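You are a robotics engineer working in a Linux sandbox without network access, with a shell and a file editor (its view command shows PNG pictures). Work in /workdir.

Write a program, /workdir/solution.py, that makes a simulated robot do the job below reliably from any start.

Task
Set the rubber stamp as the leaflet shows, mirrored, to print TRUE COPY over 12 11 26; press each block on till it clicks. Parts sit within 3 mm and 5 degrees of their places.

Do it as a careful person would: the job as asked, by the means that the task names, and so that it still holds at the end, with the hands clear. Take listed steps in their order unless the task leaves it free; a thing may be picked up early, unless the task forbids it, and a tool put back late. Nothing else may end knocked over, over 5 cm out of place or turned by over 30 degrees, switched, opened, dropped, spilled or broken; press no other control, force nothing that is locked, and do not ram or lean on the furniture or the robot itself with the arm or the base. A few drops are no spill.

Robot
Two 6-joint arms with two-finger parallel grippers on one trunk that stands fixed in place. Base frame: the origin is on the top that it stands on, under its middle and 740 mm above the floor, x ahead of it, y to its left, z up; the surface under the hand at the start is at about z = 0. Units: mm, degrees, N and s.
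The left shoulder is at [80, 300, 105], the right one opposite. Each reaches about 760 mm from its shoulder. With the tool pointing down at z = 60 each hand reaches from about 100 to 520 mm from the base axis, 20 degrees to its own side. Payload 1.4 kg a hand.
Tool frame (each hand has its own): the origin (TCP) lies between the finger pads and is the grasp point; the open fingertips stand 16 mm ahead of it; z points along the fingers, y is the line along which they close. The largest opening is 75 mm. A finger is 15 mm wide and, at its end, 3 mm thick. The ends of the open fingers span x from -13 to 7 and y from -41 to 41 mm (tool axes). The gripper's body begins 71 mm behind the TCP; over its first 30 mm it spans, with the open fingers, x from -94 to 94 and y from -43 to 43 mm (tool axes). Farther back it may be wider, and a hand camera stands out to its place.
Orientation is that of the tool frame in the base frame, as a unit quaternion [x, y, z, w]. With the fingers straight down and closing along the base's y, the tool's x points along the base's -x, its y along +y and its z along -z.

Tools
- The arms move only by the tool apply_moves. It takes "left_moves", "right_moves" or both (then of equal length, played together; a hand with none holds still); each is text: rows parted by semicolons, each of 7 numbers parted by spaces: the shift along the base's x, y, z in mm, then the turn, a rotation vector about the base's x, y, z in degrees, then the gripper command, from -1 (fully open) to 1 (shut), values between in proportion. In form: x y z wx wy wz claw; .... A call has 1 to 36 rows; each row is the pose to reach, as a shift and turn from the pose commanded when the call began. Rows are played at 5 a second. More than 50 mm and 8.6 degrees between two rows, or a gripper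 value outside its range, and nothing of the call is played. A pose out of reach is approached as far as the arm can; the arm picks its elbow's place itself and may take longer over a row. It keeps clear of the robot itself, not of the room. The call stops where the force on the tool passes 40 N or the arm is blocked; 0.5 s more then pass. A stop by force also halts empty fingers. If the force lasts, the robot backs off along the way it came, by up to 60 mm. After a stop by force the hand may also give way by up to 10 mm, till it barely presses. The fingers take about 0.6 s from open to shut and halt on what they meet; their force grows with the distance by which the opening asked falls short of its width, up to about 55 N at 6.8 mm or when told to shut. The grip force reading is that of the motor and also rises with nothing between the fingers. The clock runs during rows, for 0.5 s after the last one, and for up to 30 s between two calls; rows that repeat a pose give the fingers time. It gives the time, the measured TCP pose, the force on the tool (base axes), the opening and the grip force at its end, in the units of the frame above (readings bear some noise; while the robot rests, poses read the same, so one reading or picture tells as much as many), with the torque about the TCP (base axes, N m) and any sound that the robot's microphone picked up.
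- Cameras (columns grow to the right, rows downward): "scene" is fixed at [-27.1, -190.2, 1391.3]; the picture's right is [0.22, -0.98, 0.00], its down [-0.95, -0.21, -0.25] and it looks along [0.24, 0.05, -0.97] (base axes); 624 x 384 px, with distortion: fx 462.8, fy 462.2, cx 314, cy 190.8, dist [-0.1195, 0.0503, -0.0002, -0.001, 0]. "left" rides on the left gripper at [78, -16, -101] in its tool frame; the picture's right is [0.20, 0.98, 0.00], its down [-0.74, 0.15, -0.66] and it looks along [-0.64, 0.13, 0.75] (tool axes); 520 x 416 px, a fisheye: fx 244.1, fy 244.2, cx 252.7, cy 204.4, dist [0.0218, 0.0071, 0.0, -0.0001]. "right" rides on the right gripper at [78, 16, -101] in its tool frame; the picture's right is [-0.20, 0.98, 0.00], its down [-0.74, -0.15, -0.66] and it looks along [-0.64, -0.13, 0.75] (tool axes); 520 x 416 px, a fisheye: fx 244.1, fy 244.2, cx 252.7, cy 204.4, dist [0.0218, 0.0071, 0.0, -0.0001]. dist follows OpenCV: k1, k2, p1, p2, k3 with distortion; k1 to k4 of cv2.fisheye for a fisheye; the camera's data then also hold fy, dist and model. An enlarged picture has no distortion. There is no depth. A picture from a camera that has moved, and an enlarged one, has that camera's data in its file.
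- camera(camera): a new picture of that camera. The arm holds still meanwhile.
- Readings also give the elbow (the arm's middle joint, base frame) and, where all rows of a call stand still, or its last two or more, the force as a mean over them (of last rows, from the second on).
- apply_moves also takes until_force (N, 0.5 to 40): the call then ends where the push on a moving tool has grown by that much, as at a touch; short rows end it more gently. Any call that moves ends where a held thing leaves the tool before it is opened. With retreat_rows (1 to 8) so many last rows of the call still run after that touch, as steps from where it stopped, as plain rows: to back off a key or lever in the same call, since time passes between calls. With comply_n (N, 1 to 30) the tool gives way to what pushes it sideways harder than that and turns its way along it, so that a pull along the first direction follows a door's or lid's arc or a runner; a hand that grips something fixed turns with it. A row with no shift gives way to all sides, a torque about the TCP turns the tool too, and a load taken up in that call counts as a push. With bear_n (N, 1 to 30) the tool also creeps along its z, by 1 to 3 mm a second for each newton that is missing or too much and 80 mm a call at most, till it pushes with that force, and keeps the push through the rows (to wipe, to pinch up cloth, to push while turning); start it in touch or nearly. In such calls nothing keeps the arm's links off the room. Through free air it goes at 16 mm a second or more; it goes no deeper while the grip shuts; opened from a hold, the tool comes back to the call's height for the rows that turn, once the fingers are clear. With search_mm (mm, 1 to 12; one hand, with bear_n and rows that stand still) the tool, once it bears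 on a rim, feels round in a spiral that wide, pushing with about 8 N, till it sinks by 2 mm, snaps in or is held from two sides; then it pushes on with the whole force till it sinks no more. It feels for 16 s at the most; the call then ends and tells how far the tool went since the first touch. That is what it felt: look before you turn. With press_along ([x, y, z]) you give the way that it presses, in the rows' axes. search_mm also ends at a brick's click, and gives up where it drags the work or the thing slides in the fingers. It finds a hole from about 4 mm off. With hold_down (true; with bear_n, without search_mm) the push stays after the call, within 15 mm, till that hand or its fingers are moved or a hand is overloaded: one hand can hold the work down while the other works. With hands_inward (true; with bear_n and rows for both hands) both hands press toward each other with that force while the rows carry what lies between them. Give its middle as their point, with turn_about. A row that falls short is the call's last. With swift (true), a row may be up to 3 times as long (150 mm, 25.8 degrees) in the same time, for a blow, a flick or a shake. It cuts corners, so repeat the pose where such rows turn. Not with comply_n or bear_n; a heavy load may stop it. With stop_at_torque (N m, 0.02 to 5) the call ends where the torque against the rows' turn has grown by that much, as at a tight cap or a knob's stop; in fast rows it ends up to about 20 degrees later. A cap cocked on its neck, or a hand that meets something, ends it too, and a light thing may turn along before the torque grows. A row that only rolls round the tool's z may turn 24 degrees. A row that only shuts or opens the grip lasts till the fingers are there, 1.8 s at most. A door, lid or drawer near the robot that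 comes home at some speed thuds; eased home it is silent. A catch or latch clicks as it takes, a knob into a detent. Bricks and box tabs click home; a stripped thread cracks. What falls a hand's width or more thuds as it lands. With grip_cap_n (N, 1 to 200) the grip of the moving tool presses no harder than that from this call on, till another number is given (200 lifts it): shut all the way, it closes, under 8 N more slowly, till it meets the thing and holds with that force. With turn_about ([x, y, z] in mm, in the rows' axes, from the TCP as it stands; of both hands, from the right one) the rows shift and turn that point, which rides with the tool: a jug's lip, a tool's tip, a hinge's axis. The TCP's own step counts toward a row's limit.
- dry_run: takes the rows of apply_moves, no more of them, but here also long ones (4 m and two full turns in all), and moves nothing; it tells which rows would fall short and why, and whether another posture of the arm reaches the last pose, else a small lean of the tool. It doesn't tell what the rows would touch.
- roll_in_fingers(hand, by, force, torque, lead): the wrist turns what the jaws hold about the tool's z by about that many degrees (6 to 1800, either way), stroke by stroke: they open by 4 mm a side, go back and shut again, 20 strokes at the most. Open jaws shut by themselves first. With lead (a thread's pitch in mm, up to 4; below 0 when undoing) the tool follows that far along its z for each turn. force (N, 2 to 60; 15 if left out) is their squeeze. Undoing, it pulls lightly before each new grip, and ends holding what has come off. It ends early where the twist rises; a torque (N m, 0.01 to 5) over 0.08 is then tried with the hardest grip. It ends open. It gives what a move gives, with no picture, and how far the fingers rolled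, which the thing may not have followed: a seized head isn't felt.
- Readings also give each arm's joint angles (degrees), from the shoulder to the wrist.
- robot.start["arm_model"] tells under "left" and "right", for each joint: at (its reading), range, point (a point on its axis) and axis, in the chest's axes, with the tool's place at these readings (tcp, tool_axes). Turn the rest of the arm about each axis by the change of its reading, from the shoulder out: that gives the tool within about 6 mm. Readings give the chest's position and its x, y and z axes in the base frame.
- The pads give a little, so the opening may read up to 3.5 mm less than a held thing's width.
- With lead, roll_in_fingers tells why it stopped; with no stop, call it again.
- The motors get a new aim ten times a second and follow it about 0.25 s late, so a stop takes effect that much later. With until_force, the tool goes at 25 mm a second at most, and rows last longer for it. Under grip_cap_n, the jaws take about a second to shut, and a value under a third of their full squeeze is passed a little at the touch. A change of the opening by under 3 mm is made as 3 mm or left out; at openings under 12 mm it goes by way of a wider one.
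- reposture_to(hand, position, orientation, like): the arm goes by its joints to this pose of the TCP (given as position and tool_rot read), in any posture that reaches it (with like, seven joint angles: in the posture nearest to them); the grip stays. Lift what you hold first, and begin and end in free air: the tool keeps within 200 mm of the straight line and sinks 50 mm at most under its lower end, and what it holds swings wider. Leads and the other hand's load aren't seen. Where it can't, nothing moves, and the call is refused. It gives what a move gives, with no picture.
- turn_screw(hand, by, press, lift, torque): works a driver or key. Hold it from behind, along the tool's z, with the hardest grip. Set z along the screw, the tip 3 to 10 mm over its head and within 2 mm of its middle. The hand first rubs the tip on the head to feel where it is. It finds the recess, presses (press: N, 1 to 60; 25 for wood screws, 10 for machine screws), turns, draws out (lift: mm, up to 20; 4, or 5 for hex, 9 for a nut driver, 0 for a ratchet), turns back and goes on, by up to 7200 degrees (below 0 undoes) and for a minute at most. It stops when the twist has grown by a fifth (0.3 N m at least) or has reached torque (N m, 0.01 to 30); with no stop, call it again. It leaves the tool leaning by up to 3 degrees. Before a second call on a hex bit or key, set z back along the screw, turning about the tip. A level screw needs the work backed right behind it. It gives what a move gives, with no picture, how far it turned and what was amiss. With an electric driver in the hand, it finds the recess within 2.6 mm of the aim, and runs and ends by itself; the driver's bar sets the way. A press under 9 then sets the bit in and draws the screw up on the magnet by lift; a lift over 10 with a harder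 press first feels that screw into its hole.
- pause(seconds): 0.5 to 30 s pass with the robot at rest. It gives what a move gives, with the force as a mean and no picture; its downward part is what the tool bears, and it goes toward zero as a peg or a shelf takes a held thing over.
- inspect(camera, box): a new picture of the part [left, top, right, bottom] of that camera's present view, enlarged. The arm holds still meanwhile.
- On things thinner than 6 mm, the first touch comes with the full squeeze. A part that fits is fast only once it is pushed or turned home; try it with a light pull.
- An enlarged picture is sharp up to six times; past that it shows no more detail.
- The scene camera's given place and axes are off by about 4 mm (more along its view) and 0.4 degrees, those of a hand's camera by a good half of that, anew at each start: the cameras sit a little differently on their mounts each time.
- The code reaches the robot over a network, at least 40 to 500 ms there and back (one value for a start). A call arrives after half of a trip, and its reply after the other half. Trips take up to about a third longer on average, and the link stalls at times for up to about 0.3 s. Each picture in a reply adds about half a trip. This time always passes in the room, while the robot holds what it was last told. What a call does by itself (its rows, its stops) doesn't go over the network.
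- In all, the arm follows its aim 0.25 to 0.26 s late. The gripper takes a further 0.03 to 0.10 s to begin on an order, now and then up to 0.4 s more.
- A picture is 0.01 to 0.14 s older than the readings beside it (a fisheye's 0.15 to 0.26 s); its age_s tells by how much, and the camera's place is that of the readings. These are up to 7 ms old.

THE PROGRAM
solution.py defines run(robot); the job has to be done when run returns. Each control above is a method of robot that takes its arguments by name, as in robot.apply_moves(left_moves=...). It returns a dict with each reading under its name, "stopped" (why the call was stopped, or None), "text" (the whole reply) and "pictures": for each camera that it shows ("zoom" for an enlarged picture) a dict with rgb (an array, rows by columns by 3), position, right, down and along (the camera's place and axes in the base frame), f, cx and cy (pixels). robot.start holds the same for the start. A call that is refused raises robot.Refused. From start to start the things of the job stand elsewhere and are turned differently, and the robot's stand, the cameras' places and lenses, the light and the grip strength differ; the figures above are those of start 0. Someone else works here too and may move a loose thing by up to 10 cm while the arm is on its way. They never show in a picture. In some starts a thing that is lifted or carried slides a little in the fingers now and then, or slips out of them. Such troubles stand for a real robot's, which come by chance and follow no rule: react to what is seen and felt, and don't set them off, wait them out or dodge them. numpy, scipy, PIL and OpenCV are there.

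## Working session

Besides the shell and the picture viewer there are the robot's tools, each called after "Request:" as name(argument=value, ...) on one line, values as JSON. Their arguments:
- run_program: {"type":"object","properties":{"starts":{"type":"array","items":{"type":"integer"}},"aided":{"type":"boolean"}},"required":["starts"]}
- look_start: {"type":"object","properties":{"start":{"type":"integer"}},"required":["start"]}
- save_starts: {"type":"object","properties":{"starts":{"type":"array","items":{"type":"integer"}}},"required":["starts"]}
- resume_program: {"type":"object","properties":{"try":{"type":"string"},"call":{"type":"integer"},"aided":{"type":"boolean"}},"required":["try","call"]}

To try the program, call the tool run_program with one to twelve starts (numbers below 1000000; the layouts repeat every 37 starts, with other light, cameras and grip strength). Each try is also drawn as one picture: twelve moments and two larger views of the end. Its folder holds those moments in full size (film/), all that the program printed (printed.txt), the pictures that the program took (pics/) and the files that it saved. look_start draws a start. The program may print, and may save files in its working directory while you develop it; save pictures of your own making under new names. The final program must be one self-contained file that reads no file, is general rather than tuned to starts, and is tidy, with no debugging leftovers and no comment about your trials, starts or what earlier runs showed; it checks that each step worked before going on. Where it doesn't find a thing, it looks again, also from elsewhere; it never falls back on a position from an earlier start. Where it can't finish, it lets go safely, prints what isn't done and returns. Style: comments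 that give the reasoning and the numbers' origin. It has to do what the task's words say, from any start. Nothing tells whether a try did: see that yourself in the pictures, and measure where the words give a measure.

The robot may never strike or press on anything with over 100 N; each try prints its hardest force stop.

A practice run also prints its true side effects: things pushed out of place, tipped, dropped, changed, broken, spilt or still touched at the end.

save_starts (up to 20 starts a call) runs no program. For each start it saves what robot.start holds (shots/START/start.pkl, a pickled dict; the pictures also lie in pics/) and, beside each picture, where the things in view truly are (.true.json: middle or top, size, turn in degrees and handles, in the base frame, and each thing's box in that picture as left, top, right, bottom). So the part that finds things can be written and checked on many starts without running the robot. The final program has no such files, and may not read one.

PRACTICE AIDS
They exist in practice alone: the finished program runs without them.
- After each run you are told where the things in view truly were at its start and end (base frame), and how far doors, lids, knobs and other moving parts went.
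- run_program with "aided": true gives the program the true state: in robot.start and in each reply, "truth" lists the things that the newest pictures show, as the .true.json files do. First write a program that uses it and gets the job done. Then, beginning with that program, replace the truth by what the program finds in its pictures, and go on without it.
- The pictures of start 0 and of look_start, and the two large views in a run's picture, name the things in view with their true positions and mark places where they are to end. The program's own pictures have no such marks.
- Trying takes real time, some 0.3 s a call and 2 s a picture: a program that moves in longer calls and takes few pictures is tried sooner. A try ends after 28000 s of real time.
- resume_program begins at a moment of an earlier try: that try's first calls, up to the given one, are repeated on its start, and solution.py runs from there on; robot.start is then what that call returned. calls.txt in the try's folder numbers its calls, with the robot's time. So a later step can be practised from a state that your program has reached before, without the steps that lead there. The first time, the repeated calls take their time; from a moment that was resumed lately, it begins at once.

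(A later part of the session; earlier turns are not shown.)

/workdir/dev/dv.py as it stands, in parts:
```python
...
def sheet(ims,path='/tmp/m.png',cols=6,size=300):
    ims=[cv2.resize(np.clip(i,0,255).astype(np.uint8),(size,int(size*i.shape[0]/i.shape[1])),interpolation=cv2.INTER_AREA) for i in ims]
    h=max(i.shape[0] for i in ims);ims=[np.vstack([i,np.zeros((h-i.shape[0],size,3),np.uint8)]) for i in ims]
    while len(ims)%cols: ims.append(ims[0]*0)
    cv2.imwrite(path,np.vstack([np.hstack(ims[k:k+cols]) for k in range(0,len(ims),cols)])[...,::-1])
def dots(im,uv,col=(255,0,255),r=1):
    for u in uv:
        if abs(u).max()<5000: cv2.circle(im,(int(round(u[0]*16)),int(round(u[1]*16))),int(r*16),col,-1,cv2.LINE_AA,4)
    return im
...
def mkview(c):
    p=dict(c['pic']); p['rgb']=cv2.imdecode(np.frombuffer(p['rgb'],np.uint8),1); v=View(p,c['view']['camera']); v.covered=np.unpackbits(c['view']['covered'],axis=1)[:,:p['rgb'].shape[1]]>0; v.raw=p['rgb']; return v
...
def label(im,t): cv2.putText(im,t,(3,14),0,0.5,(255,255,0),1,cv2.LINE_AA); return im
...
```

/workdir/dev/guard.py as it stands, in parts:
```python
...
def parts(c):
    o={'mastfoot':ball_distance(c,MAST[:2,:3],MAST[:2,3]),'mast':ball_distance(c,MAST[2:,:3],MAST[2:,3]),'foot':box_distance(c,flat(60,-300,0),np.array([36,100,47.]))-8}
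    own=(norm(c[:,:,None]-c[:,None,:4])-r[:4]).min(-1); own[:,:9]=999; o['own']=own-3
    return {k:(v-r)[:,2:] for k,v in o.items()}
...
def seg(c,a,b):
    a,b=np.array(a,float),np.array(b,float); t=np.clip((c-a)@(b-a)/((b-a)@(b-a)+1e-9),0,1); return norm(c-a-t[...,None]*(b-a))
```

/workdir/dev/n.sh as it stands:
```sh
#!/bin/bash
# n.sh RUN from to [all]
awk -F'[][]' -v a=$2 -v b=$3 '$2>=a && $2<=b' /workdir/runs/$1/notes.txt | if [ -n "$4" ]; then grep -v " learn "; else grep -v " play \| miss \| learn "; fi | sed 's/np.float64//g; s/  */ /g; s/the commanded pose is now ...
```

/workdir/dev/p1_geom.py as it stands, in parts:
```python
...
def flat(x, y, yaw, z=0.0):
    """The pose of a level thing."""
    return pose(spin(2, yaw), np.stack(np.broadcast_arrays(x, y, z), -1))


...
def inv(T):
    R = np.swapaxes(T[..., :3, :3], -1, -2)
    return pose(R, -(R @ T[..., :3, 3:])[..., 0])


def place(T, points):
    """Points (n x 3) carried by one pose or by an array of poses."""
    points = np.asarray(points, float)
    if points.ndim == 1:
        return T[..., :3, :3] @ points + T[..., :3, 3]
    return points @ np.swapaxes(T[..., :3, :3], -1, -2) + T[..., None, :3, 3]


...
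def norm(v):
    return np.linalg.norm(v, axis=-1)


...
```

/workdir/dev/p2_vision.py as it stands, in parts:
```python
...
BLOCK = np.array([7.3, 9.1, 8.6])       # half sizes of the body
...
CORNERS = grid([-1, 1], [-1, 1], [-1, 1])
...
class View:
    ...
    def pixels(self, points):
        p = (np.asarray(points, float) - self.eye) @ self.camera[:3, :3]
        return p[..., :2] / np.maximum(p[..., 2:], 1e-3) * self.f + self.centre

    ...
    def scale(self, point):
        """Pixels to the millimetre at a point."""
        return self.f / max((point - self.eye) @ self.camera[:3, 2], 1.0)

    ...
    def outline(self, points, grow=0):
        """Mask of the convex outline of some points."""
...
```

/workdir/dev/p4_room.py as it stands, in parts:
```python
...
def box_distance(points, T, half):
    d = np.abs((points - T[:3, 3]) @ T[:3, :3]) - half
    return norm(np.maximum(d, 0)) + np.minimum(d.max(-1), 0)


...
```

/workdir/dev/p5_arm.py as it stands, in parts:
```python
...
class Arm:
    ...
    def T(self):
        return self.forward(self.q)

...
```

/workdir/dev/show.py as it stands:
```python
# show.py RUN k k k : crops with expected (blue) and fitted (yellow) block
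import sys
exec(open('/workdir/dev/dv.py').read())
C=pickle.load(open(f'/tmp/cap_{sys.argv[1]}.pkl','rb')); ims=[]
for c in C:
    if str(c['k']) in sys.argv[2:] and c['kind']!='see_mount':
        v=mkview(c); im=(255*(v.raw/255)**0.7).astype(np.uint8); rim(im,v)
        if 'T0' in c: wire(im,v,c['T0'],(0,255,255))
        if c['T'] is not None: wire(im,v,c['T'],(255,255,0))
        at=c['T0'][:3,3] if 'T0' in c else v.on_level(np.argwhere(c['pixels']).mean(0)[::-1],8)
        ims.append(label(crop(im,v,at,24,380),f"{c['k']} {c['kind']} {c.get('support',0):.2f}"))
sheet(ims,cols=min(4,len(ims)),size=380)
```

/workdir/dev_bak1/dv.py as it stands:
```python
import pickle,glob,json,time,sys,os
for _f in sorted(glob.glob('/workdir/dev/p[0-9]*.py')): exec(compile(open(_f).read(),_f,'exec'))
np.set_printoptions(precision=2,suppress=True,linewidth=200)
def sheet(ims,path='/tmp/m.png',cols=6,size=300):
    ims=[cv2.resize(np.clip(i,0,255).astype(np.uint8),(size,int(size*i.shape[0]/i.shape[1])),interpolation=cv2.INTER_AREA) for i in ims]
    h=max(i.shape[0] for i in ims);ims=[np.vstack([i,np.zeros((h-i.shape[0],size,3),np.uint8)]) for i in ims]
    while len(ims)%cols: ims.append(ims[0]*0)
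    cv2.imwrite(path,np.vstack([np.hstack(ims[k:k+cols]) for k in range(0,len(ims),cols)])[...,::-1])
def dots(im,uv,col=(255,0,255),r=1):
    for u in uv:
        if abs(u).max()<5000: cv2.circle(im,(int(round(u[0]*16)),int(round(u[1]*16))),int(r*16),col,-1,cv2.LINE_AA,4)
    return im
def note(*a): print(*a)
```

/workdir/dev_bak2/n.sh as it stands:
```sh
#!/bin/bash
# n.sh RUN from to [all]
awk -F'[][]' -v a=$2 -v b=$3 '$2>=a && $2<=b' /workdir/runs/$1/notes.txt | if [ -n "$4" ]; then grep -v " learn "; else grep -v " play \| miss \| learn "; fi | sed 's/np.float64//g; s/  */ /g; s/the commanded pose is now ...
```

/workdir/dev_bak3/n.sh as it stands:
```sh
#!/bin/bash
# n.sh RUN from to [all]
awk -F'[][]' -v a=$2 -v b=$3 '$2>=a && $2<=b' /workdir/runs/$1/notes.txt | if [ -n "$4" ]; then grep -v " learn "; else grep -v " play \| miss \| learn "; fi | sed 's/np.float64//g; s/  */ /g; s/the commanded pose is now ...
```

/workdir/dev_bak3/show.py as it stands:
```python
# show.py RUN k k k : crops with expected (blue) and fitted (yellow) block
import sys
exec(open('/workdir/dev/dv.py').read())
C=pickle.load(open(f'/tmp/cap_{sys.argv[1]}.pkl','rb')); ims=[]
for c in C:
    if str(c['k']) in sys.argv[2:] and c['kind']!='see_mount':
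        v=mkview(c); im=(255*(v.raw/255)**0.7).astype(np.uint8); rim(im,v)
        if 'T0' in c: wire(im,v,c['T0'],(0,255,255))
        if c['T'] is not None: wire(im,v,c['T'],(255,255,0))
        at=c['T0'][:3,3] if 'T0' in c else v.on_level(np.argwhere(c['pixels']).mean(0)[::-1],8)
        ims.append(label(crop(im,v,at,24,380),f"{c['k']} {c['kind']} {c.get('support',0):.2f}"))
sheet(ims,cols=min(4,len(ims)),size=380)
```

```bash
cd /workdir/dev; cat > /tmp/a.py <<'E'
exec(open('guard.py').read())
sel=(M[3]>8); C=cB[sel][:,9:]; pf=parts(cF); MF=np.array([v.min(1) for v in pf.values()]); CF=cF[MF[:3].min(0)<22][:,9:]; rr=r[9:]; print(len(C),len(CF))
idx=np.arange(9,64); idx=np.where((idx>=31)&(idx<50),idx-19,idx); u,idx=np.unique(idx,return_inverse=True)
def cyl(c,x,y,R,h):
    d=np.stack([norm(c[...,:2]-[x,y])-R,c[...,2]-h],-1); return norm(np.maximum(d,0))+np.minimum(d.max(-1),0)
def body(x,c,kind):
    d=[seg(c,[60,-300-x[0],x[1]],[60,-300+x[0],x[1]])-x[2], seg(c,[x[3],0,60],[x[3]+x[4],0,547])-x[5]]
    if kind==0: d+=[cyl(c,x[6],0,x[7],x[8]), box_distance(c,flat(x[9],0,0),x[10:13])]
    if kind==1: d+=[norm(c-[x[6],0,x[8]])-x[7], norm(c-[x[9],0,x[12]])-x[10]]
    if kind==2: d+=[box_distance(c,flat(x[6],0,0),x[[7,7,8]]-x[13])-x[13], box_distance(c,flat(x[9],0,0),x[10:13])]
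    return np.min(d,0)
for kind in (0,1,2):
    x0=np.r_[72,38,43,15,-190,22, 0,54,45 if kind!=1 else 25,0,35,35,75 if kind!=1 else 60,20,np.zeros(len(u))]
    g=lambda x,c:(body(x,c,kind)-rr-x[14:][idx])
    f=least_squares(lambda x:np.r_[g(x,C).min(1),0.5*np.minimum(g(x,CF).min(1),0),0.2*x[14:],0.01*(x-x0)],x0,loss='soft_l1',f_scale=2,max_nfev=25)
    d=g(f.x,C); m=d.min(1); j=d.argmin(1); P=C[np.arange(len(j)),j]
    print(kind,f.x[:14].round(),np.percentile(m,[0,5,50,95,100]),round(f.cost)); o=np.argsort(m)
    print([(int(u[idx[j[k]]]),round(m[k]),P[k].round().astype(int).tolist()) for k in o[-8:]])
print({int(a):round(b) for a,b in zip(u,f.x[14:])})
E
OMP_NUM_THREADS=1 python3 - < /tmp/a.py
```

```text
502 1673
0 [  70.   37.   40.   17. -198.   15.   -0.   48.   44.   -7.   28.   20.   93.   20.] [-18.54  -5.01  -0.02   5.    15.96] 1367
[(63, 8, [52, -4, 84]), (11, 8, [4, -50, 245]), (11, 8, [8, -51, 236]), (11, 9, [-7, -59, 252]), (26, 9, [-31, -29, 254]), (11, 10, [-9, -55, 271]), (11, 11, [-42, -63, 333]), (18, 16, [11, 70, 56])]
1 [  70.   38.   44.   20. -208.   22.   -0.   54.   29.   33.  -39.   35.  224.   20.] [-19.9   -5.54   0.1    5.48  17.02] 1662
[(11, 8, [8, -51, 236]), (11, 8, [4, -50, 245]), (23, 8, [-28, -32, 231]), (29, 9, [34, 36, 92]), (11, 9, [-7, -59, 252]), (52, 10, [-61, -46, 239]), (11, 10, [-9, -55, 271]), (18, 17, [11, 70, 56])]
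2 [  70.   36.   47.   19. -208.   25.    0.   61.   81.   -5.   41.   32.   73.   65.] [-19.58  -5.37   0.05   5.44  18.8 ] 1669
[(11, 8, [8, -51, 236]), (11, 9, [4, -50, 245]), (52, 9, [4, 46, 100]), (52, 9, [-61, -46, 239]), (11, 9, [-7, -59, 252]), (30, 10, [33, -32, 107]), (11, 11, [-9, -55, 271]), (21, 19, [5, 67, 69])]
{9: 0, 10: 0, 11: 9, 12: -2, 13: -4, 14: -1, 15: -3, 16: -4, 17: -3, 18: -5, 19: -3, 20: -1, 21: -1, 22: -2, 23: 0, 24: -3, 25: -5, 26: -2, 27: -4, 28: -3, 29: -3, 30: -3, 50: -3, 51: -3, 52: 1, 53: 4, 54: 0, 55: -3, 56: -5, 57: 0, 58: 0, 59: 0, 60: 0, 61: -15, 62: -14, 63: -10}
```

```bash
cd /workdir/dev; export OMP_NUM_THREADS=1; (python3 dbg.py 021_start14 021_start7 021_start2 021_start18 & python3 dbg.py 021_start4 021_start5 021_start0 021_start12; wait); cat > /tmp/a.py <<'E'
exec(open('dv.py').read())
ims=[]
for run,ks in (('021_start14',(649,656)),('021_start4',(428,430)),):
    s,L=pickle.load(open(f'/workdir/runs/{run}/log.pkl','rb'))
    C={c['k']:c for c in pickle.load(open(f'/tmp/cap_{run}.pkl','rb'))}
    best=sorted(C.values(),key=lambda c:norm((lambda p:p[:2]/max(p[2],1)*c['pic']['f']/c['pic']['cx'])(place(inv(c['view']['camera']),[10,0,35]))))[:2]
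    for c in best:
        v=mkview(c); im=(255*(v.raw/255)**0.7).astype(np.uint8)
        for R,col in ((45,(255,0,0)),(52,(255,255,0))):
            for z in (0,42): dots(im,v.pixels([(R*math.cos(a),R*math.sin(a),z) for a in np.linspace(0,6.28,90)]),col,1.2)
        ims.append(label(im,str(c['k'])))
sheet(ims,cols=4,size=380)
E
python3 - < /tmp/a.py
```

```text
021_start14 replayed 829 of 829
Not done: a block is not plain to see 6
021_start7 replayed 549 of 549
021_start2 replayed 702 of 702
REPLAY DIVERGES at 394 apply_moves reposture_to
021_start18 replayed 394 of 408
Not done: a block is not plain to see 4
021_start4 replayed 540 of 540
021_start5 replayed 776 of 776
021_start0 replayed 738 of 738
021_start12 replayed 947 of 947
```

View /tmp/m.png

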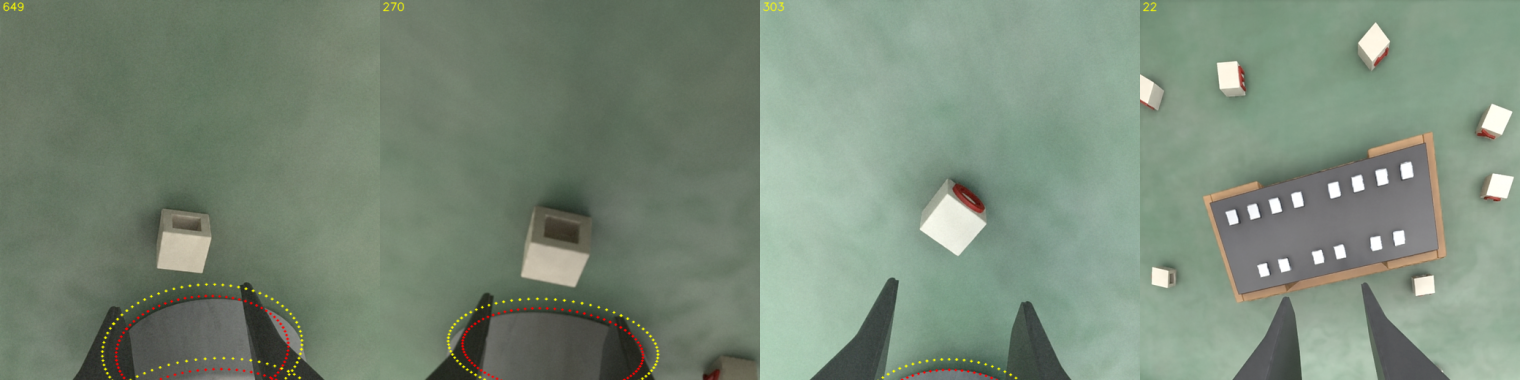

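```bash
cd /workdir/dev; cat > mp.py <<'E'
# mp.py RUNNO start:call ... -> /tmp/m.png
import sys
exec(open('/workdir/dev/dv.py').read())
ims=[];cache={}
for a in sys.argv[2:]:
    st,k=a.split(':');k=int(k)
    if st not in cache: cache={st:pickle.load(open(f'/workdir/runs/{sys.argv[1]}_start{st}/log.pkl','rb'))[1]}
    L=cache[st]
    while not L[k-1][2].get('pictures'): k-=1
    p=list(L[k-1][2]['pictures'].values())[0]
    ims.append(label(cv2.resize(cv2.imdecode(np.frombuffer(p['rgb'],np.uint8),1),(340,340),interpolation=cv2.INTER_AREA),f'{st}:{k}'))
sheet(ims,cols=min(len(ims),4),size=340)
E
python3 mp.py 021 7:192 7:486 7:495 4:320 4:428 4:444 2:49 2:51 2:132 2:359 12:377 18:293
```

```text
(no output)
```

View /tmp/m.png

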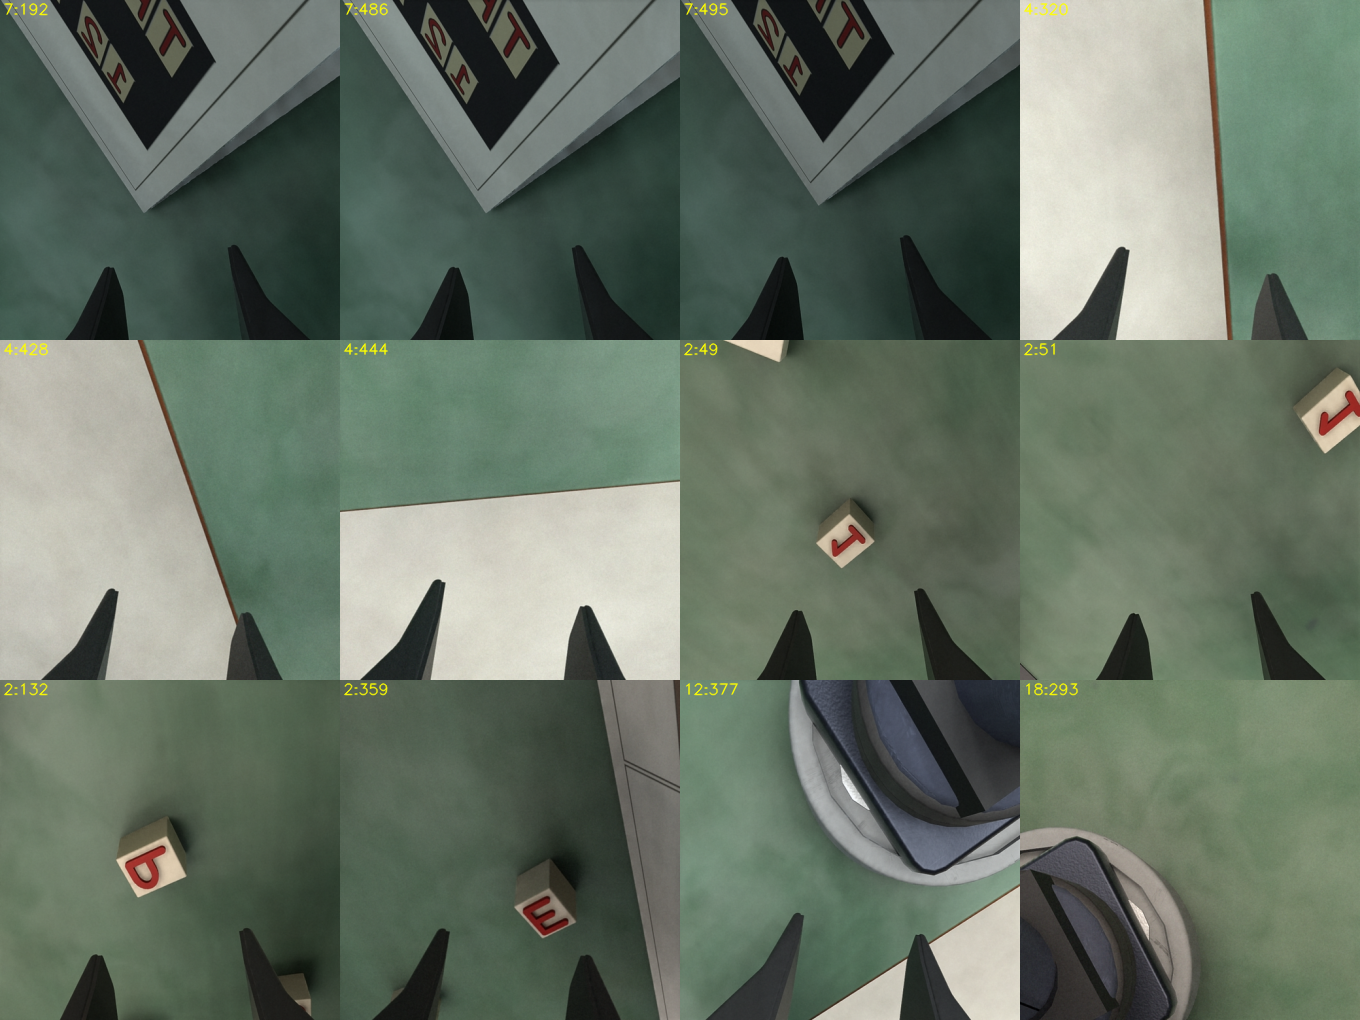

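```bash
cd /workdir/dev; export OMP_NUM_THREADS=1; (python3 dbg.py 021_start6 021_start8 020_start1 020_start3 & python3 dbg.py 021_start10 021_start21 020_start22; wait) >/dev/null; cat > /tmp/a.py <<'E'
exec(open('dv.py').read())
D=[]
for f in sorted(glob.glob('/tmp/cap_02*.pkl')):
    for c in pickle.load(open(f,'rb')):
        if c['kind']=='look_at' and c['T'] is not None or c['kind']=='confirm' and c['support']>0.75:
            v=mkview(c); T=c['T']; s=v.scale(T[:3,3]); L=np.log(cv2.GaussianBlur(v.rgb,(0,0),0.6)+6)
            inside=v.outline(place(T,CORNERS*(BLOCK-1)))&~v.covered&~(cv2.dilate((v.greenness<-0.4).astype(np.uint8),np.ones((int(3*s),)*2))>0)
            ring=v.outline(place(T,CORNERS*(BLOCK+12)))&~v.outline(place(T,CORNERS*(BLOCK+3)))&~v.covered
            allp=L[~v.covered][::50]
            if inside.sum()>200: D.append((f[9:-4],c['side'],c['k'],L[inside][::5],L[ring][::10],allp))
pickle.dump(D,open('/tmp/col.pkl','wb'))
E
python3 - < /tmp/a.py; cat > /tmp/a.py <<'E'
exec(open('dv.py').read())
D=pickle.load(open('/tmp/col.pkl','rb'))
for key in sorted({d[:2] for d in D}):
    S=[d for d in D if d[:2]==key]; o=[]
    for b in (0,0.25):
        w=np.array([-(1-b),1,-b])
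        med=np.array([np.median(d[5]@w) for d in S]); cr=np.array([np.percentile(d[3]@w,90) for d in S]); tb=np.array([np.percentile(d[4]@w,20) for d in S])
        o.append(f'med {np.percentile(med,[10,90])} cream {np.percentile(cr,[50,90])} table {np.percentile(tb,[15,50])}')
    print(key[0][-2:],key[1][0],len(S),*o)
E
python3 - < /tmp/a.py | sed 's/  */ /g; s/0\././g'
```

```text
bash:  4122 Killed                     python3 - < /tmp/a.py
Traceback (most recent call last):
  File "<stdin>", line 2, in <module>
FileNotFoundError: [Errno 2] No such file or directory: '/tmp/col.pkl'
```

```bash
cd /workdir/dev; export OMP_NUM_THREADS=1; ls -la /tmp/cap_* | awk '{print $5/1e6,$9}' | tr '\n' ' '; cat > /tmp/b.py <<'E'
exec(open('dv.py').read())
D=[]
for f in sorted(glob.glob('/tmp/cap_02*.pkl')):
    for c in pickle.load(open(f,'rb')):
        if c['kind']=='look_at' and c['T'] is not None or c['kind']=='confirm' and c['support']>0.75:
            v=mkview(c); T=c['T']; s=v.scale(T[:3,3]); L=np.log(cv2.GaussianBlur(v.rgb,(0,0),0.6)+6)
            inside=v.outline(place(T,CORNERS*(BLOCK-1)))&~v.covered&~(cv2.dilate((v.greenness<-0.4).astype(np.uint8),np.ones((int(3*s),)*2))>0)
            ring=v.outline(place(T,CORNERS*(BLOCK+12)))&~v.outline(place(T,CORNERS*(BLOCK+3)))&~v.covered
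            if inside.sum()>200: D.append((f[9:-4],c['side'],c['k'],L[inside][::9].copy(),L[ring][::30].copy(),L[~v.covered][::200].copy()))
pickle.dump(D,open('/tmp/col.pkl','wb'))
E
python3 - < /tmp/b.py; echo; python3 - < /tmp/a.py | sed 's/  */ /g; s/0\././g'
```

```text
19.3729 /tmp/cap_012_start0.pkl 39.2743 /tmp/cap_012_start22.pkl 6.30506 /tmp/cap_012_start3.pkl 17.9986 /tmp/cap_012_start9.pkl 72.8702 /tmp/cap_020_start1.pkl 87.1929 /tmp/cap_020_start22.pkl 96.0508 /tmp/cap_020_start3.pkl 62.8636 /tmp/cap_020_start5.pkl 54.1992 /tmp/cap_020_start9.pkl 55.5838 /tmp/cap_021_start0.pkl 3.87048 /tmp/cap_021_start10.pkl 58.708 /tmp/cap_021_start12.pkl 73.0385 /tmp/cap_021_start14.pkl 30.89 /tmp/cap_021_start18.pkl 53.3085 /tmp/cap_021_start2.pkl 52.6307 /tmp/cap_021_start21.pkl 43.6444 /tmp/cap_021_start4.pkl 51.5589 /tmp/cap_021_start5.pkl 58.0543 /tmp/cap_021_start6.pkl 38.9901 /tmp/cap_021_start7.pkl 48.4394 /tmp/cap_021_start8.pkl 
t1 l 16 med [.2 .25] cream [.01 .05] table [.2 .23] med [.19 .24] cream [.05 .09] table [.19 .22]
t1 r 66 med [.17 .25] cream [-.01 .01] table [.15 .18] med [.17 .23] cream [.03 .05] table [.15 .18]
22 l 49 med [.2 .26] cream [.03 .06] table [.18 .21] med [.19 .24] cream [.06 .09] table [.18 .2 ]
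22 r 67 med [.17 .25] cream [.02 .03] table [.17 .21] med [.17 .23] cream [.05 .07] table [.16 .2 ]
t3 l 99 med [.2 .25] cream [-.01 -. ] table [.18 .2 ] med [.2 .25] cream [.04 .05] table [.19 .21]
t3 r 15 med [.2 .23] cream [-.02 .02] table [.17 .18] med [.2 .24] cream [.03 .06] table [.18 .19]
t5 l 24 med [.13 .19] cream [-.03 -. ] table [.13 .15] med [.14 .19] cream [.02 .04] table [.14 .15]
t5 r 46 med [.14 .2 ] cream [-.03 -. ] table [.14 .17] med [.15 .2 ] cream [.02 .04] table [.15 .18]
t9 l 16 med [.18 .24] cream [-.01 .02] table [.17 .19] med [.19 .24] cream [.04 .07] table [.18 .19]
t9 r 59 med [.21 .28] cream [.01 .03] table [.2 .23] med [.2 .26] cream [.05 .06] table [.19 .22]
t0 l 24 med [.22 .27] cream [.02 .04] table [.21 .22] med [.2 .25] cream [.05 .07] table [.19 .2 ]
t0 r 50 med [.22 .28] cream [.02 .04] table [.21 .23] med [.19 .25] cream [.04 .05] table [.18 .21]
10 r 1 med [.16 .16] cream [-.02 -.02] table [.14 .14] med [.18 .18] cream [.03 .03] table [.16 .16]
12 l 16 med [.22 .27] cream [.05 .09] table [.21 .23] med [.21 .26] cream [.08 .11] table [.2 .21]
12 r 60 med [.25 .33] cream [.09 .1 ] table [.24 .27] med [.23 .3 ] cream [.1 .12] table [.22 .25]
14 l 25 med [.16 .23] cream [-.05 -.03] table [.15 .2 ] med [.18 .24] cream [.02 .03] table [.16 .21]
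14 r 70 med [.17 .22] cream [-.03 -.01] table [.11 .16] med [.19 .23] cream [.03 .04] table [.12 .18]
18 l 35 med [.16 .23] cream [-.02 -. ] table [.15 .17] med [.18 .24] cream [.04 .05] table [.17 .19]
18 r 11 med [.16 .2 ] cream [-.03 -. ] table [.13 .15] med [.18 .22] cream [.03 .06] table [.15 .17]
t2 l 19 med [.13 .22] cream [-.02 -. ] table [.11 .15] med [.14 .22] cream [.03 .04] table [.11 .15]
t2 r 42 med [.11 .2 ] cream [-.03 -.02] table [.11 .14] med [.13 .21] cream [.02 .04] table [.13 .16]
21 l 33 med [.14 .19] cream [-.07 -.06] table [.13 .15] med [.16 .21] cream [. .01] table [.15 .17]
21 r 34 med [.13 .19] cream [-.07 -.05] table [.12 .14] med [.17 .22] cream [.02 .03] table [.16 .18]
t4 l 19 med [.21 .25] cream [.04 .06] table [.2 .22] med [.19 .23] cream [.06 .09] table [.18 .21]
t4 r 51 med [.18 .24] cream [. .02] table [.17 .21] med [.18 .23] cream [.03 .05] table [.17 .21]
t5 l 34 med [.15 .19] cream [-.03 .01] table [.13 .15] med [.15 .19] cream [.02 .05] table [.14 .15]
t5 r 34 med [.14 .21] cream [-.03 -. ] table [.14 .16] med [.15 .21] cream [.03 .04] table [.15 .17]
t6 l 25 med [.18 .23] cream [-.03 -.01] table [.17 .19] med [.2 .25] cream [.03 .04] table [.19 .21]
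t6 r 54 med [.18 .24] cream [-.02 .01] table [.15 .2 ] med [.2 .26] cream [.05 .06] table [.18 .22]
t7 l 24 med [.27 .33] cream [.09 .12] table [.25 .27] med [.23 .28] cream [.1 .12] table [.21 .23]
t7 r 28 med [.28 .36] cream [.1 .12] table [.27 .3 ] med [.24 .31] cream [.1 .13] table [.23 .26]
t8 l 32 med [.18 .23] cream [.01 .02] table [.16 .2 ] med [.18 .22] cream [.05 .07] table [.16 .19]
t8 r 45 med [.18 .21] cream [-.03 -.02] table [.17 .17] med [.19 .22] cream [.01 .04] table [.18 .18]
```

```bash
cd /workdir/dev; ./n.sh 021_start18 388 394 a | cut -c1-200; grep "new block\|gone" ../runs/021_start18/notes.txt | tr -s ' ' | tr '\n' ' '; echo; cat > /tmp/a.py <<'E'
import pickle,numpy as np
s,L=pickle.load(open('/workdir/runs/021_start18/log.pkl','rb'))
for k in (390,391,392,393): r=L[k][2]; print(L[k][0],r.get('right_position'),r.get('right_joint angles'),r.get('right_wrist_force'))
print(L[391][2]['stopped'])
E
python3 - < /tmp/a.py; sed -n '392,398p' ../runs/021_start18/calls.txt | cut -c1-200; ./n.sh 021_start6 139 144 | cut -c1-120; ./n.sh 021_start6 367 372 | cut -c1-120; ./n.sh 021_start0 348 351 | cut -c1-120; grep -c "leaflet" ../runs/021_start18/notes.txt;  grep "leaflet" ../runs/021_start{18,7}/notes.txt | cut -c1-130
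```

```text
[388] play right 17 {} lead [ 0.03 -0.2 0.62 -0.54 -0.21 -0.36] F [0.1 1.2 1.4] w 34.6 
[388] miss [-0.29 -0.13 -0.11 0.02 0.39 1.1 ] [-0.25 -1.21 0.92]
[389] play left 20 {} lead [ 0.35 0.08 -0.15 0.25 -0.17 -0.14] F [ 0.6 1.5 -0.3] w 35.3 
[389] miss [-0.19 0.51 -0.41 0.38 -0.11 0.6 ] [ 0.04 -0.63 -0.75]
[390] survey right [-100. 18. 92. 82. 90. -90.] 1.4 missing 1
[391] play left 20 {} lead [-0.36 -0.31 0.49 -0.62 -0.2 0.3 ] F [0.4 0.2 1.4] w 35.3 
[391] miss [ 0.17 -0.09 0.01 -0.01 0.03 -0.81] [-0.19 0.17 0.26]
[392] play right 19 {} lead [0. 0. 0. 0. 0. 0.] F [ 0.3 -0.1 0.6] w 30.4 stopped in row 13 (right hand): the force on the tool passed its limit at 50 N (the readings are from after the stop); 
[392] TROUBLE the right arm stopped in row 13 (right hand): the force on the tool passed its limit at 50 N (the readings are from after the stop); 
[392] in step refused
[393] in step [-0.08 -0.01 0. 0.01 -0.02 0. ]
[393] survey left [-40. -8. 75. 82. 90. 0.] 1.4 missing 1
[393] in step refused
[394] play right 12 {} lead [0. 0. 0. 0. 0. 0.] F [-1. 2.5 4.8] w 34.3 
[394] SHORT ['row 1 (row 1: joint 4 at its end (1 is at the shoulder); short by 17.0 mm and 2.0 degrees)']
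[394] miss [-64.73 23.14 -4.48 10.08 -13.28 -64.91] [ -82.94 -213.34 -62.85]
[394] TROUBLE the right arm fell short of its aim
[394] in step refused
[394] survey right [-100. -8. 75. 82. 90. -90.] 1.3 missing 1
[394] in step refused
[17] new block [435.65 12.1 8. ] [17] new block [556.21 138.61 8. ] [17] new block [654.46 319.72 8. ] [19] new block [323.18 244.97 8. ] [19] new block [572.57 383.74 8. ] [19] new block [569.1 462.74 8. ] [19] new block [310.94 418.23 8. ] [22] new block [547.82 160.1 8. ] [22] new block [500.07 132.97 8. ] [22] new block [464.15 96.87 8. ] [22] new block [355.85 21.34 8. ] [22] new block [227.71 153.54 8. ] [22] new block [134.36 100.66 8. ] [22] block gone [556.21 138.61 8. ] None [22] block gone [642.12 314.45 8. ] None [22] block gone [569.1 462.74 8. ] None [25] new block [640.82 318.02 8. ] [25] new block [569.17 464.51 8. ] [34] new block [251.27 -59.47 8. ] [36] new block [313.79 316.62 8. ] [36] new block [547.88 139.92 8. ] [36] new block [500.71 111.91 8. ] [36] new block [104.72 60.42 8. ] [36] block gone [134.36 100.66 8. ] None [139] block gone [512.77 128.43 8. ] None [146] block gone [547.82 160.1 8. ] None [246] block gone [313.79 316.62 8. ] None [250] new block [273.04 293.78 8. ] [280] block gone [273.04 293.78 8. ] None [285] new block [123.72 105.92 8. ] [285] new block [152.85 79.54 8. ] [285] block gone [574.93 457.28 8. ] None [288] block gone [152.85 79.54 8. ] None [291] new block [-13.8 53.69 8. ] [291] new block [ 81.12 118.89 8. ] [295] block gone [ 81.12 118.89 8. ] None [378] block gone [-13.8 53.69 8. ] None 
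apply_moves [246.1, -301.2, 270.4] [-0.3, -30.1, 0.0, 94.9, 80.0, 90.4, 1.1] [0.8, 1.4, 1.4]
apply_moves [161.9, -509.7, 208.1] [-64.8, -6.8, 0.0, 90.5, 90.1, 75.5, -65.0] [0.3, -0.1, 0.6]
reposture_to [159.3, -511.9, 208.1] [-64.7, -6.8, 0.0, 90.5, 90.0, 76.7, -64.9] [0.4, 0.5, 1.1]
apply_moves [159.1, -511.4, 208.2] [-64.7, -6.9, 0.0, 90.5, 90.1, 76.7, -64.9] [-1.0, 2.5, 4.8]
stopped in row 13 (right hand): the force on the tool passed its limit at 50 N (the readings are from after the stop); the commanded pose is now the measured one
392 964.2 s apply_moves
393 966.0 s reposture_to
394 968.6 s apply_moves
395 971.1 s apply_moves
396 973.6 s apply_moves
397 976.5 s apply_moves
398 979.0 s apply_moves
[140] resting 1.57 1.13 0.88 103 0.0
[140] look right [ 21.91 -164.85 7.45] up [ 1. 0. -0.]
[140] put 1.3 right lean 0 room 3.1 to [ 225. -175. 7.36] up [ 1. 0. -0.]
[143] confirm 0.86 99 0.0 [ 0.3 -0.96 1.18 -0.29 -0.34 -0.12]
[144] settle 0 10.8 [ 1.15 -9.52 -4.89]
[144] TROUBLE the fingers did not get down round a block
[369] resting 1.51 1.01 0.86 97 0.0
[369] look right [ 21.24 -164.69 7.68] up [1. 0. 0.]
[369] put 1.31 right lean 0 room 3.4 to [ 225. -175. 7.33] up [1. 0. 0.]
[371] confirm 0.81 92 0.0 [ 0.02 -0.66 -0.57 -0.03 -0.05 -0. ]
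[372] settle 0 9.2 [ 0.95 -8.91 -2.08]
[372] TROUBLE the fingers did not get down round a block
[348] resting 1.55 1.03 0.87 101 0.0
[348] look right [96.08 26.7 7.75] up [ 1. 0. -0.]
[348] put 0.22 right lean 43 room 2.8 to [200. -75. 10.3] up [0.28 0. 0.96]
[350] confirm 0.92 102 0.0 [ 0.1 -2.56 0.14 -0.64 -0.05 -0.07]
[351] SHORT ["row 4 (row 4: the arm would meet the robot's body; short by 9.0 mm and 0.0 degrees)"]
[351] settle 0 8.9 [ 0.65 1.28 -8.79]
[351] TROUBLE the fingers did not get down round a block
2
../runs/021_start18/notes.txt:[6] leaflet [674.21 -18.8    0.  ] -139.55555555555554 0.7205947934094085
../runs/021_start18/notes.txt:[17] leaflet [682.21 -17.46   0.  ] -139.1111111111111 0.6455479304967293
../runs/021_start7/notes.txt:[6] leaflet [597.12  33.31   0.  ] -82.22222222222223 0.7445628010243919
../runs/021_start7/notes.txt:[32] leaflet [603.79  34.64   0.  ] -83.11111111111111 0.6581221604993335
```

View /workdir/runs/021_start18/film.png

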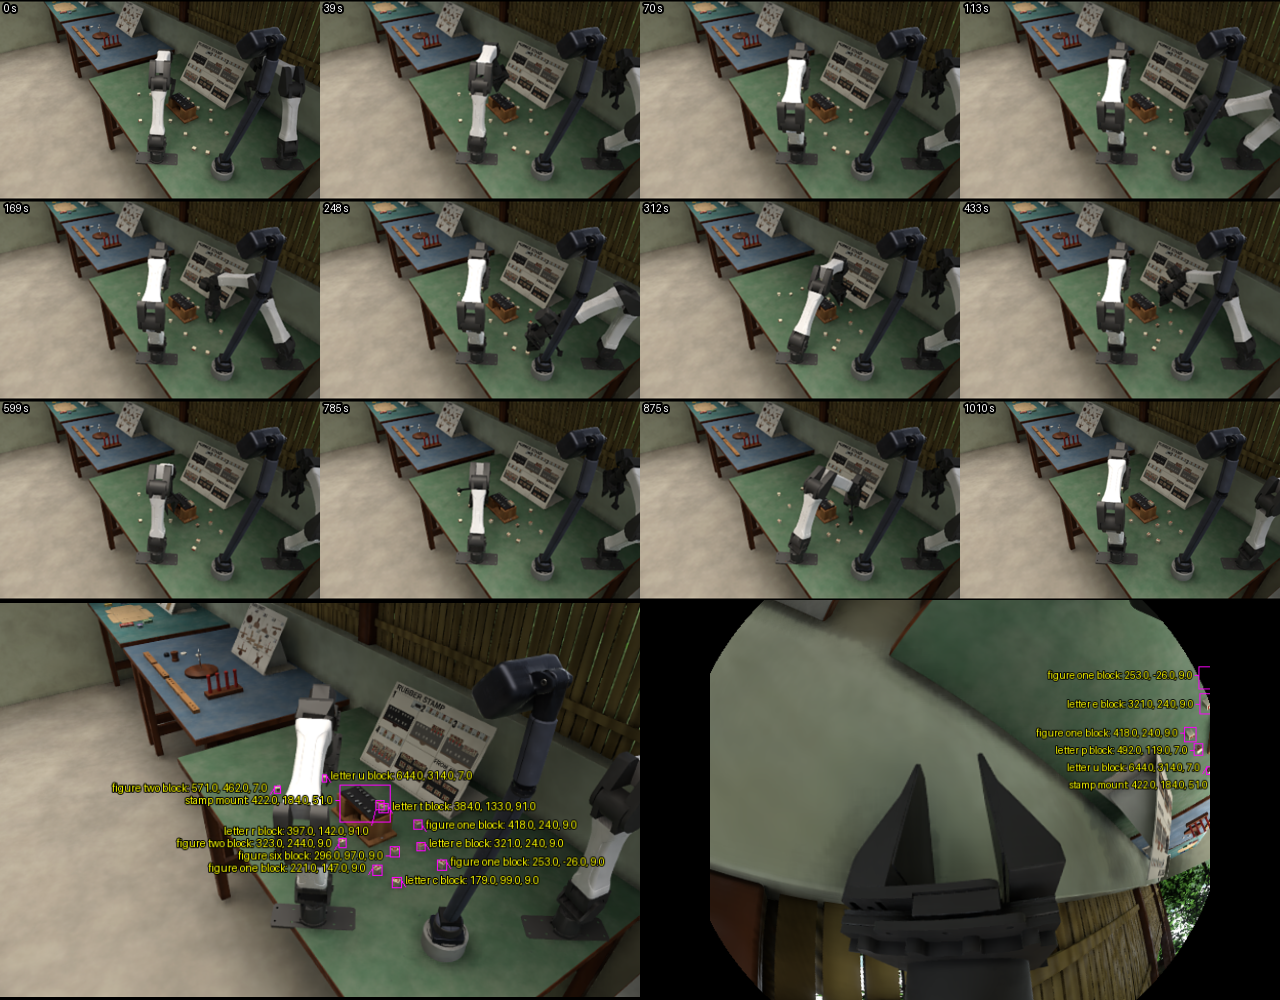

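```bash
cd /workdir/dev; ./n.sh 021_start5 333 362 | grep "confirm\|put\|look" | cut -c1-110; grep -E " held | peck |SET|TROUBLE|bear 31| off " ../runs/021_start12/notes.txt | awk -F'[][]' '$2>=520 && $2<=720' | sed 's/  */ /g' | cut -c1-105 | awk '{ if ($2=="peck") {n++; if (n>7) next} else if ($2!="bear") n=0; print}' | head -42; python3 show.py 021_start5 247 337 343 349
```

```text
[334] look left [230.5 99.11 9.5 ] up [ 0. -0. 1.]
[337] confirm 0.4 41 0.0 [-4.79 -1.67 1.79 -0.56 1.4 0.82]
[340] look left [230.94 98.49 7.47] up [-0.01 0. 1. ]
[343] confirm 0.58 47 0.0 [-2.86 -2.04 2.61 -0.36 0.9 2.51]
[346] look left [229.34 97.81 10.56] up [ 0. -0.01 1. ]
[349] confirm 0.59 51 0.0 [-6.29 -3.34 0.41 -0.17 -0.15 0.35]
[352] look left [230.99 100.3 10.56] up [-0.01 0.01 1. ]
[355] confirm 0.59 52 0.0 [-4.09 -0.08 -0.31 -0.62 -0.27 1.9 ]
[358] look left [231.11 98.83 7.46] up [-0.01 0. 1. ]
[361] confirm 0.6 50 0.01 [-2.5 -1.84 2.55 -0.18 1.02 2.61]
[525] held 0.88 39 [ 0.04 -0.63 -0.42 -0.02 -1.43 -0.32] [0.62 0.18 1.01 0.98 0.61 0.86]
[525] off [-3.16 0.52 36.98 0.26 -0.75 -0.42] tip [0.52 0.63 1.65] reach 7.9
[530] peck [0. 0.] [ 0.21 0.18 11.7 ] [ 0.29 -0.48 6.98] [-3.1 -1.5 5.3]
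[533] peck [-1. 0.] [-0.91 0.14 12.38] [-0.52 -0.45 6.95] [-2.6 -1.9 4.9]
[538] peck [ 1. -0.5] [ 1.12 -0.92 9.06] [ 0.73 -1.65 7.26] [-2.5 -1.5 4. ]
[543] peck [1. 1.] [0.96 0.61 9.75] [0.74 1.31 6.56] [-1.9 -0.6 5.5]
[548] peck [-0.5 -1.5] [ 0.43 -1.87 12.22] [ 0.74 -1.44 6.84] [-1.3 -2.1 5.6]
[553] peck [-0.5 1.5] [0.79 1.89 9.53] [0.46 1.69 6.51] [-2. -0.3 2.9]
[558] peck [-0.5 -1. ] [ 0.67 -1.48 10.6 ] [ 0.69 -0.87 7.24] [-1. 0.4 4.8]
[569] bear 31 [-3.1 -2.9 28.1] [ 0.2 3.59 -4.26]
[581] bear 31 [-1.3 0.1 28.2] [ 0.69 3.18 -3.57]
[601] held 1.0 45 [-0.64 0.24 0.5 0.57 2.14 0.33] [0.59 0.17 1.05 1. 0.53 0.78]
[601] off [-8.1 0.47 37.84 0.01 2.23 0.34] tip [ 1.12 -0.23 1.17] reach 8.2
[606] peck [0. 0.] [-0.01 -0.55 9.46] [ 0.25 -0.59 6.41] [-0.8 -1.5 4.5]
[611] peck [0. 0.5] [ 0.48 0.05 10.97] [ 0.88 -0.53 6.62] [-2. -1.7 3.7]
[616] peck [-1. 0.5] [ 0.44 -0.62 13.39] [ 1. -1.01 6.57] [-2. -0.9 4.2]
[621] peck [-0.5 1. ] [ 0.84 -0.47 9.99] [ 0.71 -0.65 6.49] [-2.4 -1.7 4.5]
[626] peck [-0.5 1. ] [-1.37 1.24 9.44] [-1. 0.64 6.07] [-2.7 -2.2 4.5]
[631] peck [-1. -1.] [ 0.89 -2.05 13.12] [ 1.36 -2.17 6.66] [-1.9 -1.2 4.7]
[636] peck [1. 1.5] [0.7 2.1 9.67] [0.98 2.22 5.87] [-1. -1.8 4.1]
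[651] bear 31 [-2. -1.5 28.2] [ 0.02 4.04 -3.68]
[661] bear 31 [-1.6 -0.1 27.7] [ 0.75 3.8 -3.88]
[673] bear 31 [-2.6 -2.5 27.6] [ 0.82 4.01 -3.61]
[681] TROUBLE a block did not go on its stud
[685] held 0.88 32 [-0.65 0.33 0.87 0.39 -3.46 0.52] [0.74 0.21 1.12 1.05 0.72 0.86]
[699] held 0.95 43 [-0.25 -0.8 -0.96 -0.2 -1.24 -0.49] [0.62 0.18 1. 0.98 0.57 0.81]
[699] off [-5.23 -2.68 37.55 -0.43 -0.11 -0.35] tip [-0.57 0.79 -0.33] reach 7.2
[704] peck [0. 0.] [ 0.77 -0.88 10.72] [ 1.1 -1.24 7.88] [-0.4 -1.2 5.7]
[709] peck [0. 0.5] [ 0.4 0.27 10.82] [ 0.86 -0.32 7.57] [-2.4 -1.6 4.4]
[714] peck [-1. 0.] [-0.93 -0.41 9.47] [-0.64 -0.51 7.59] [-2.1 -1.5 4.8]
[719] peck [-0.5 1.5] [ 0.73 1.83 11.55] [0.33 1.18 7.08] [-0.1 1.1 4.9]
```

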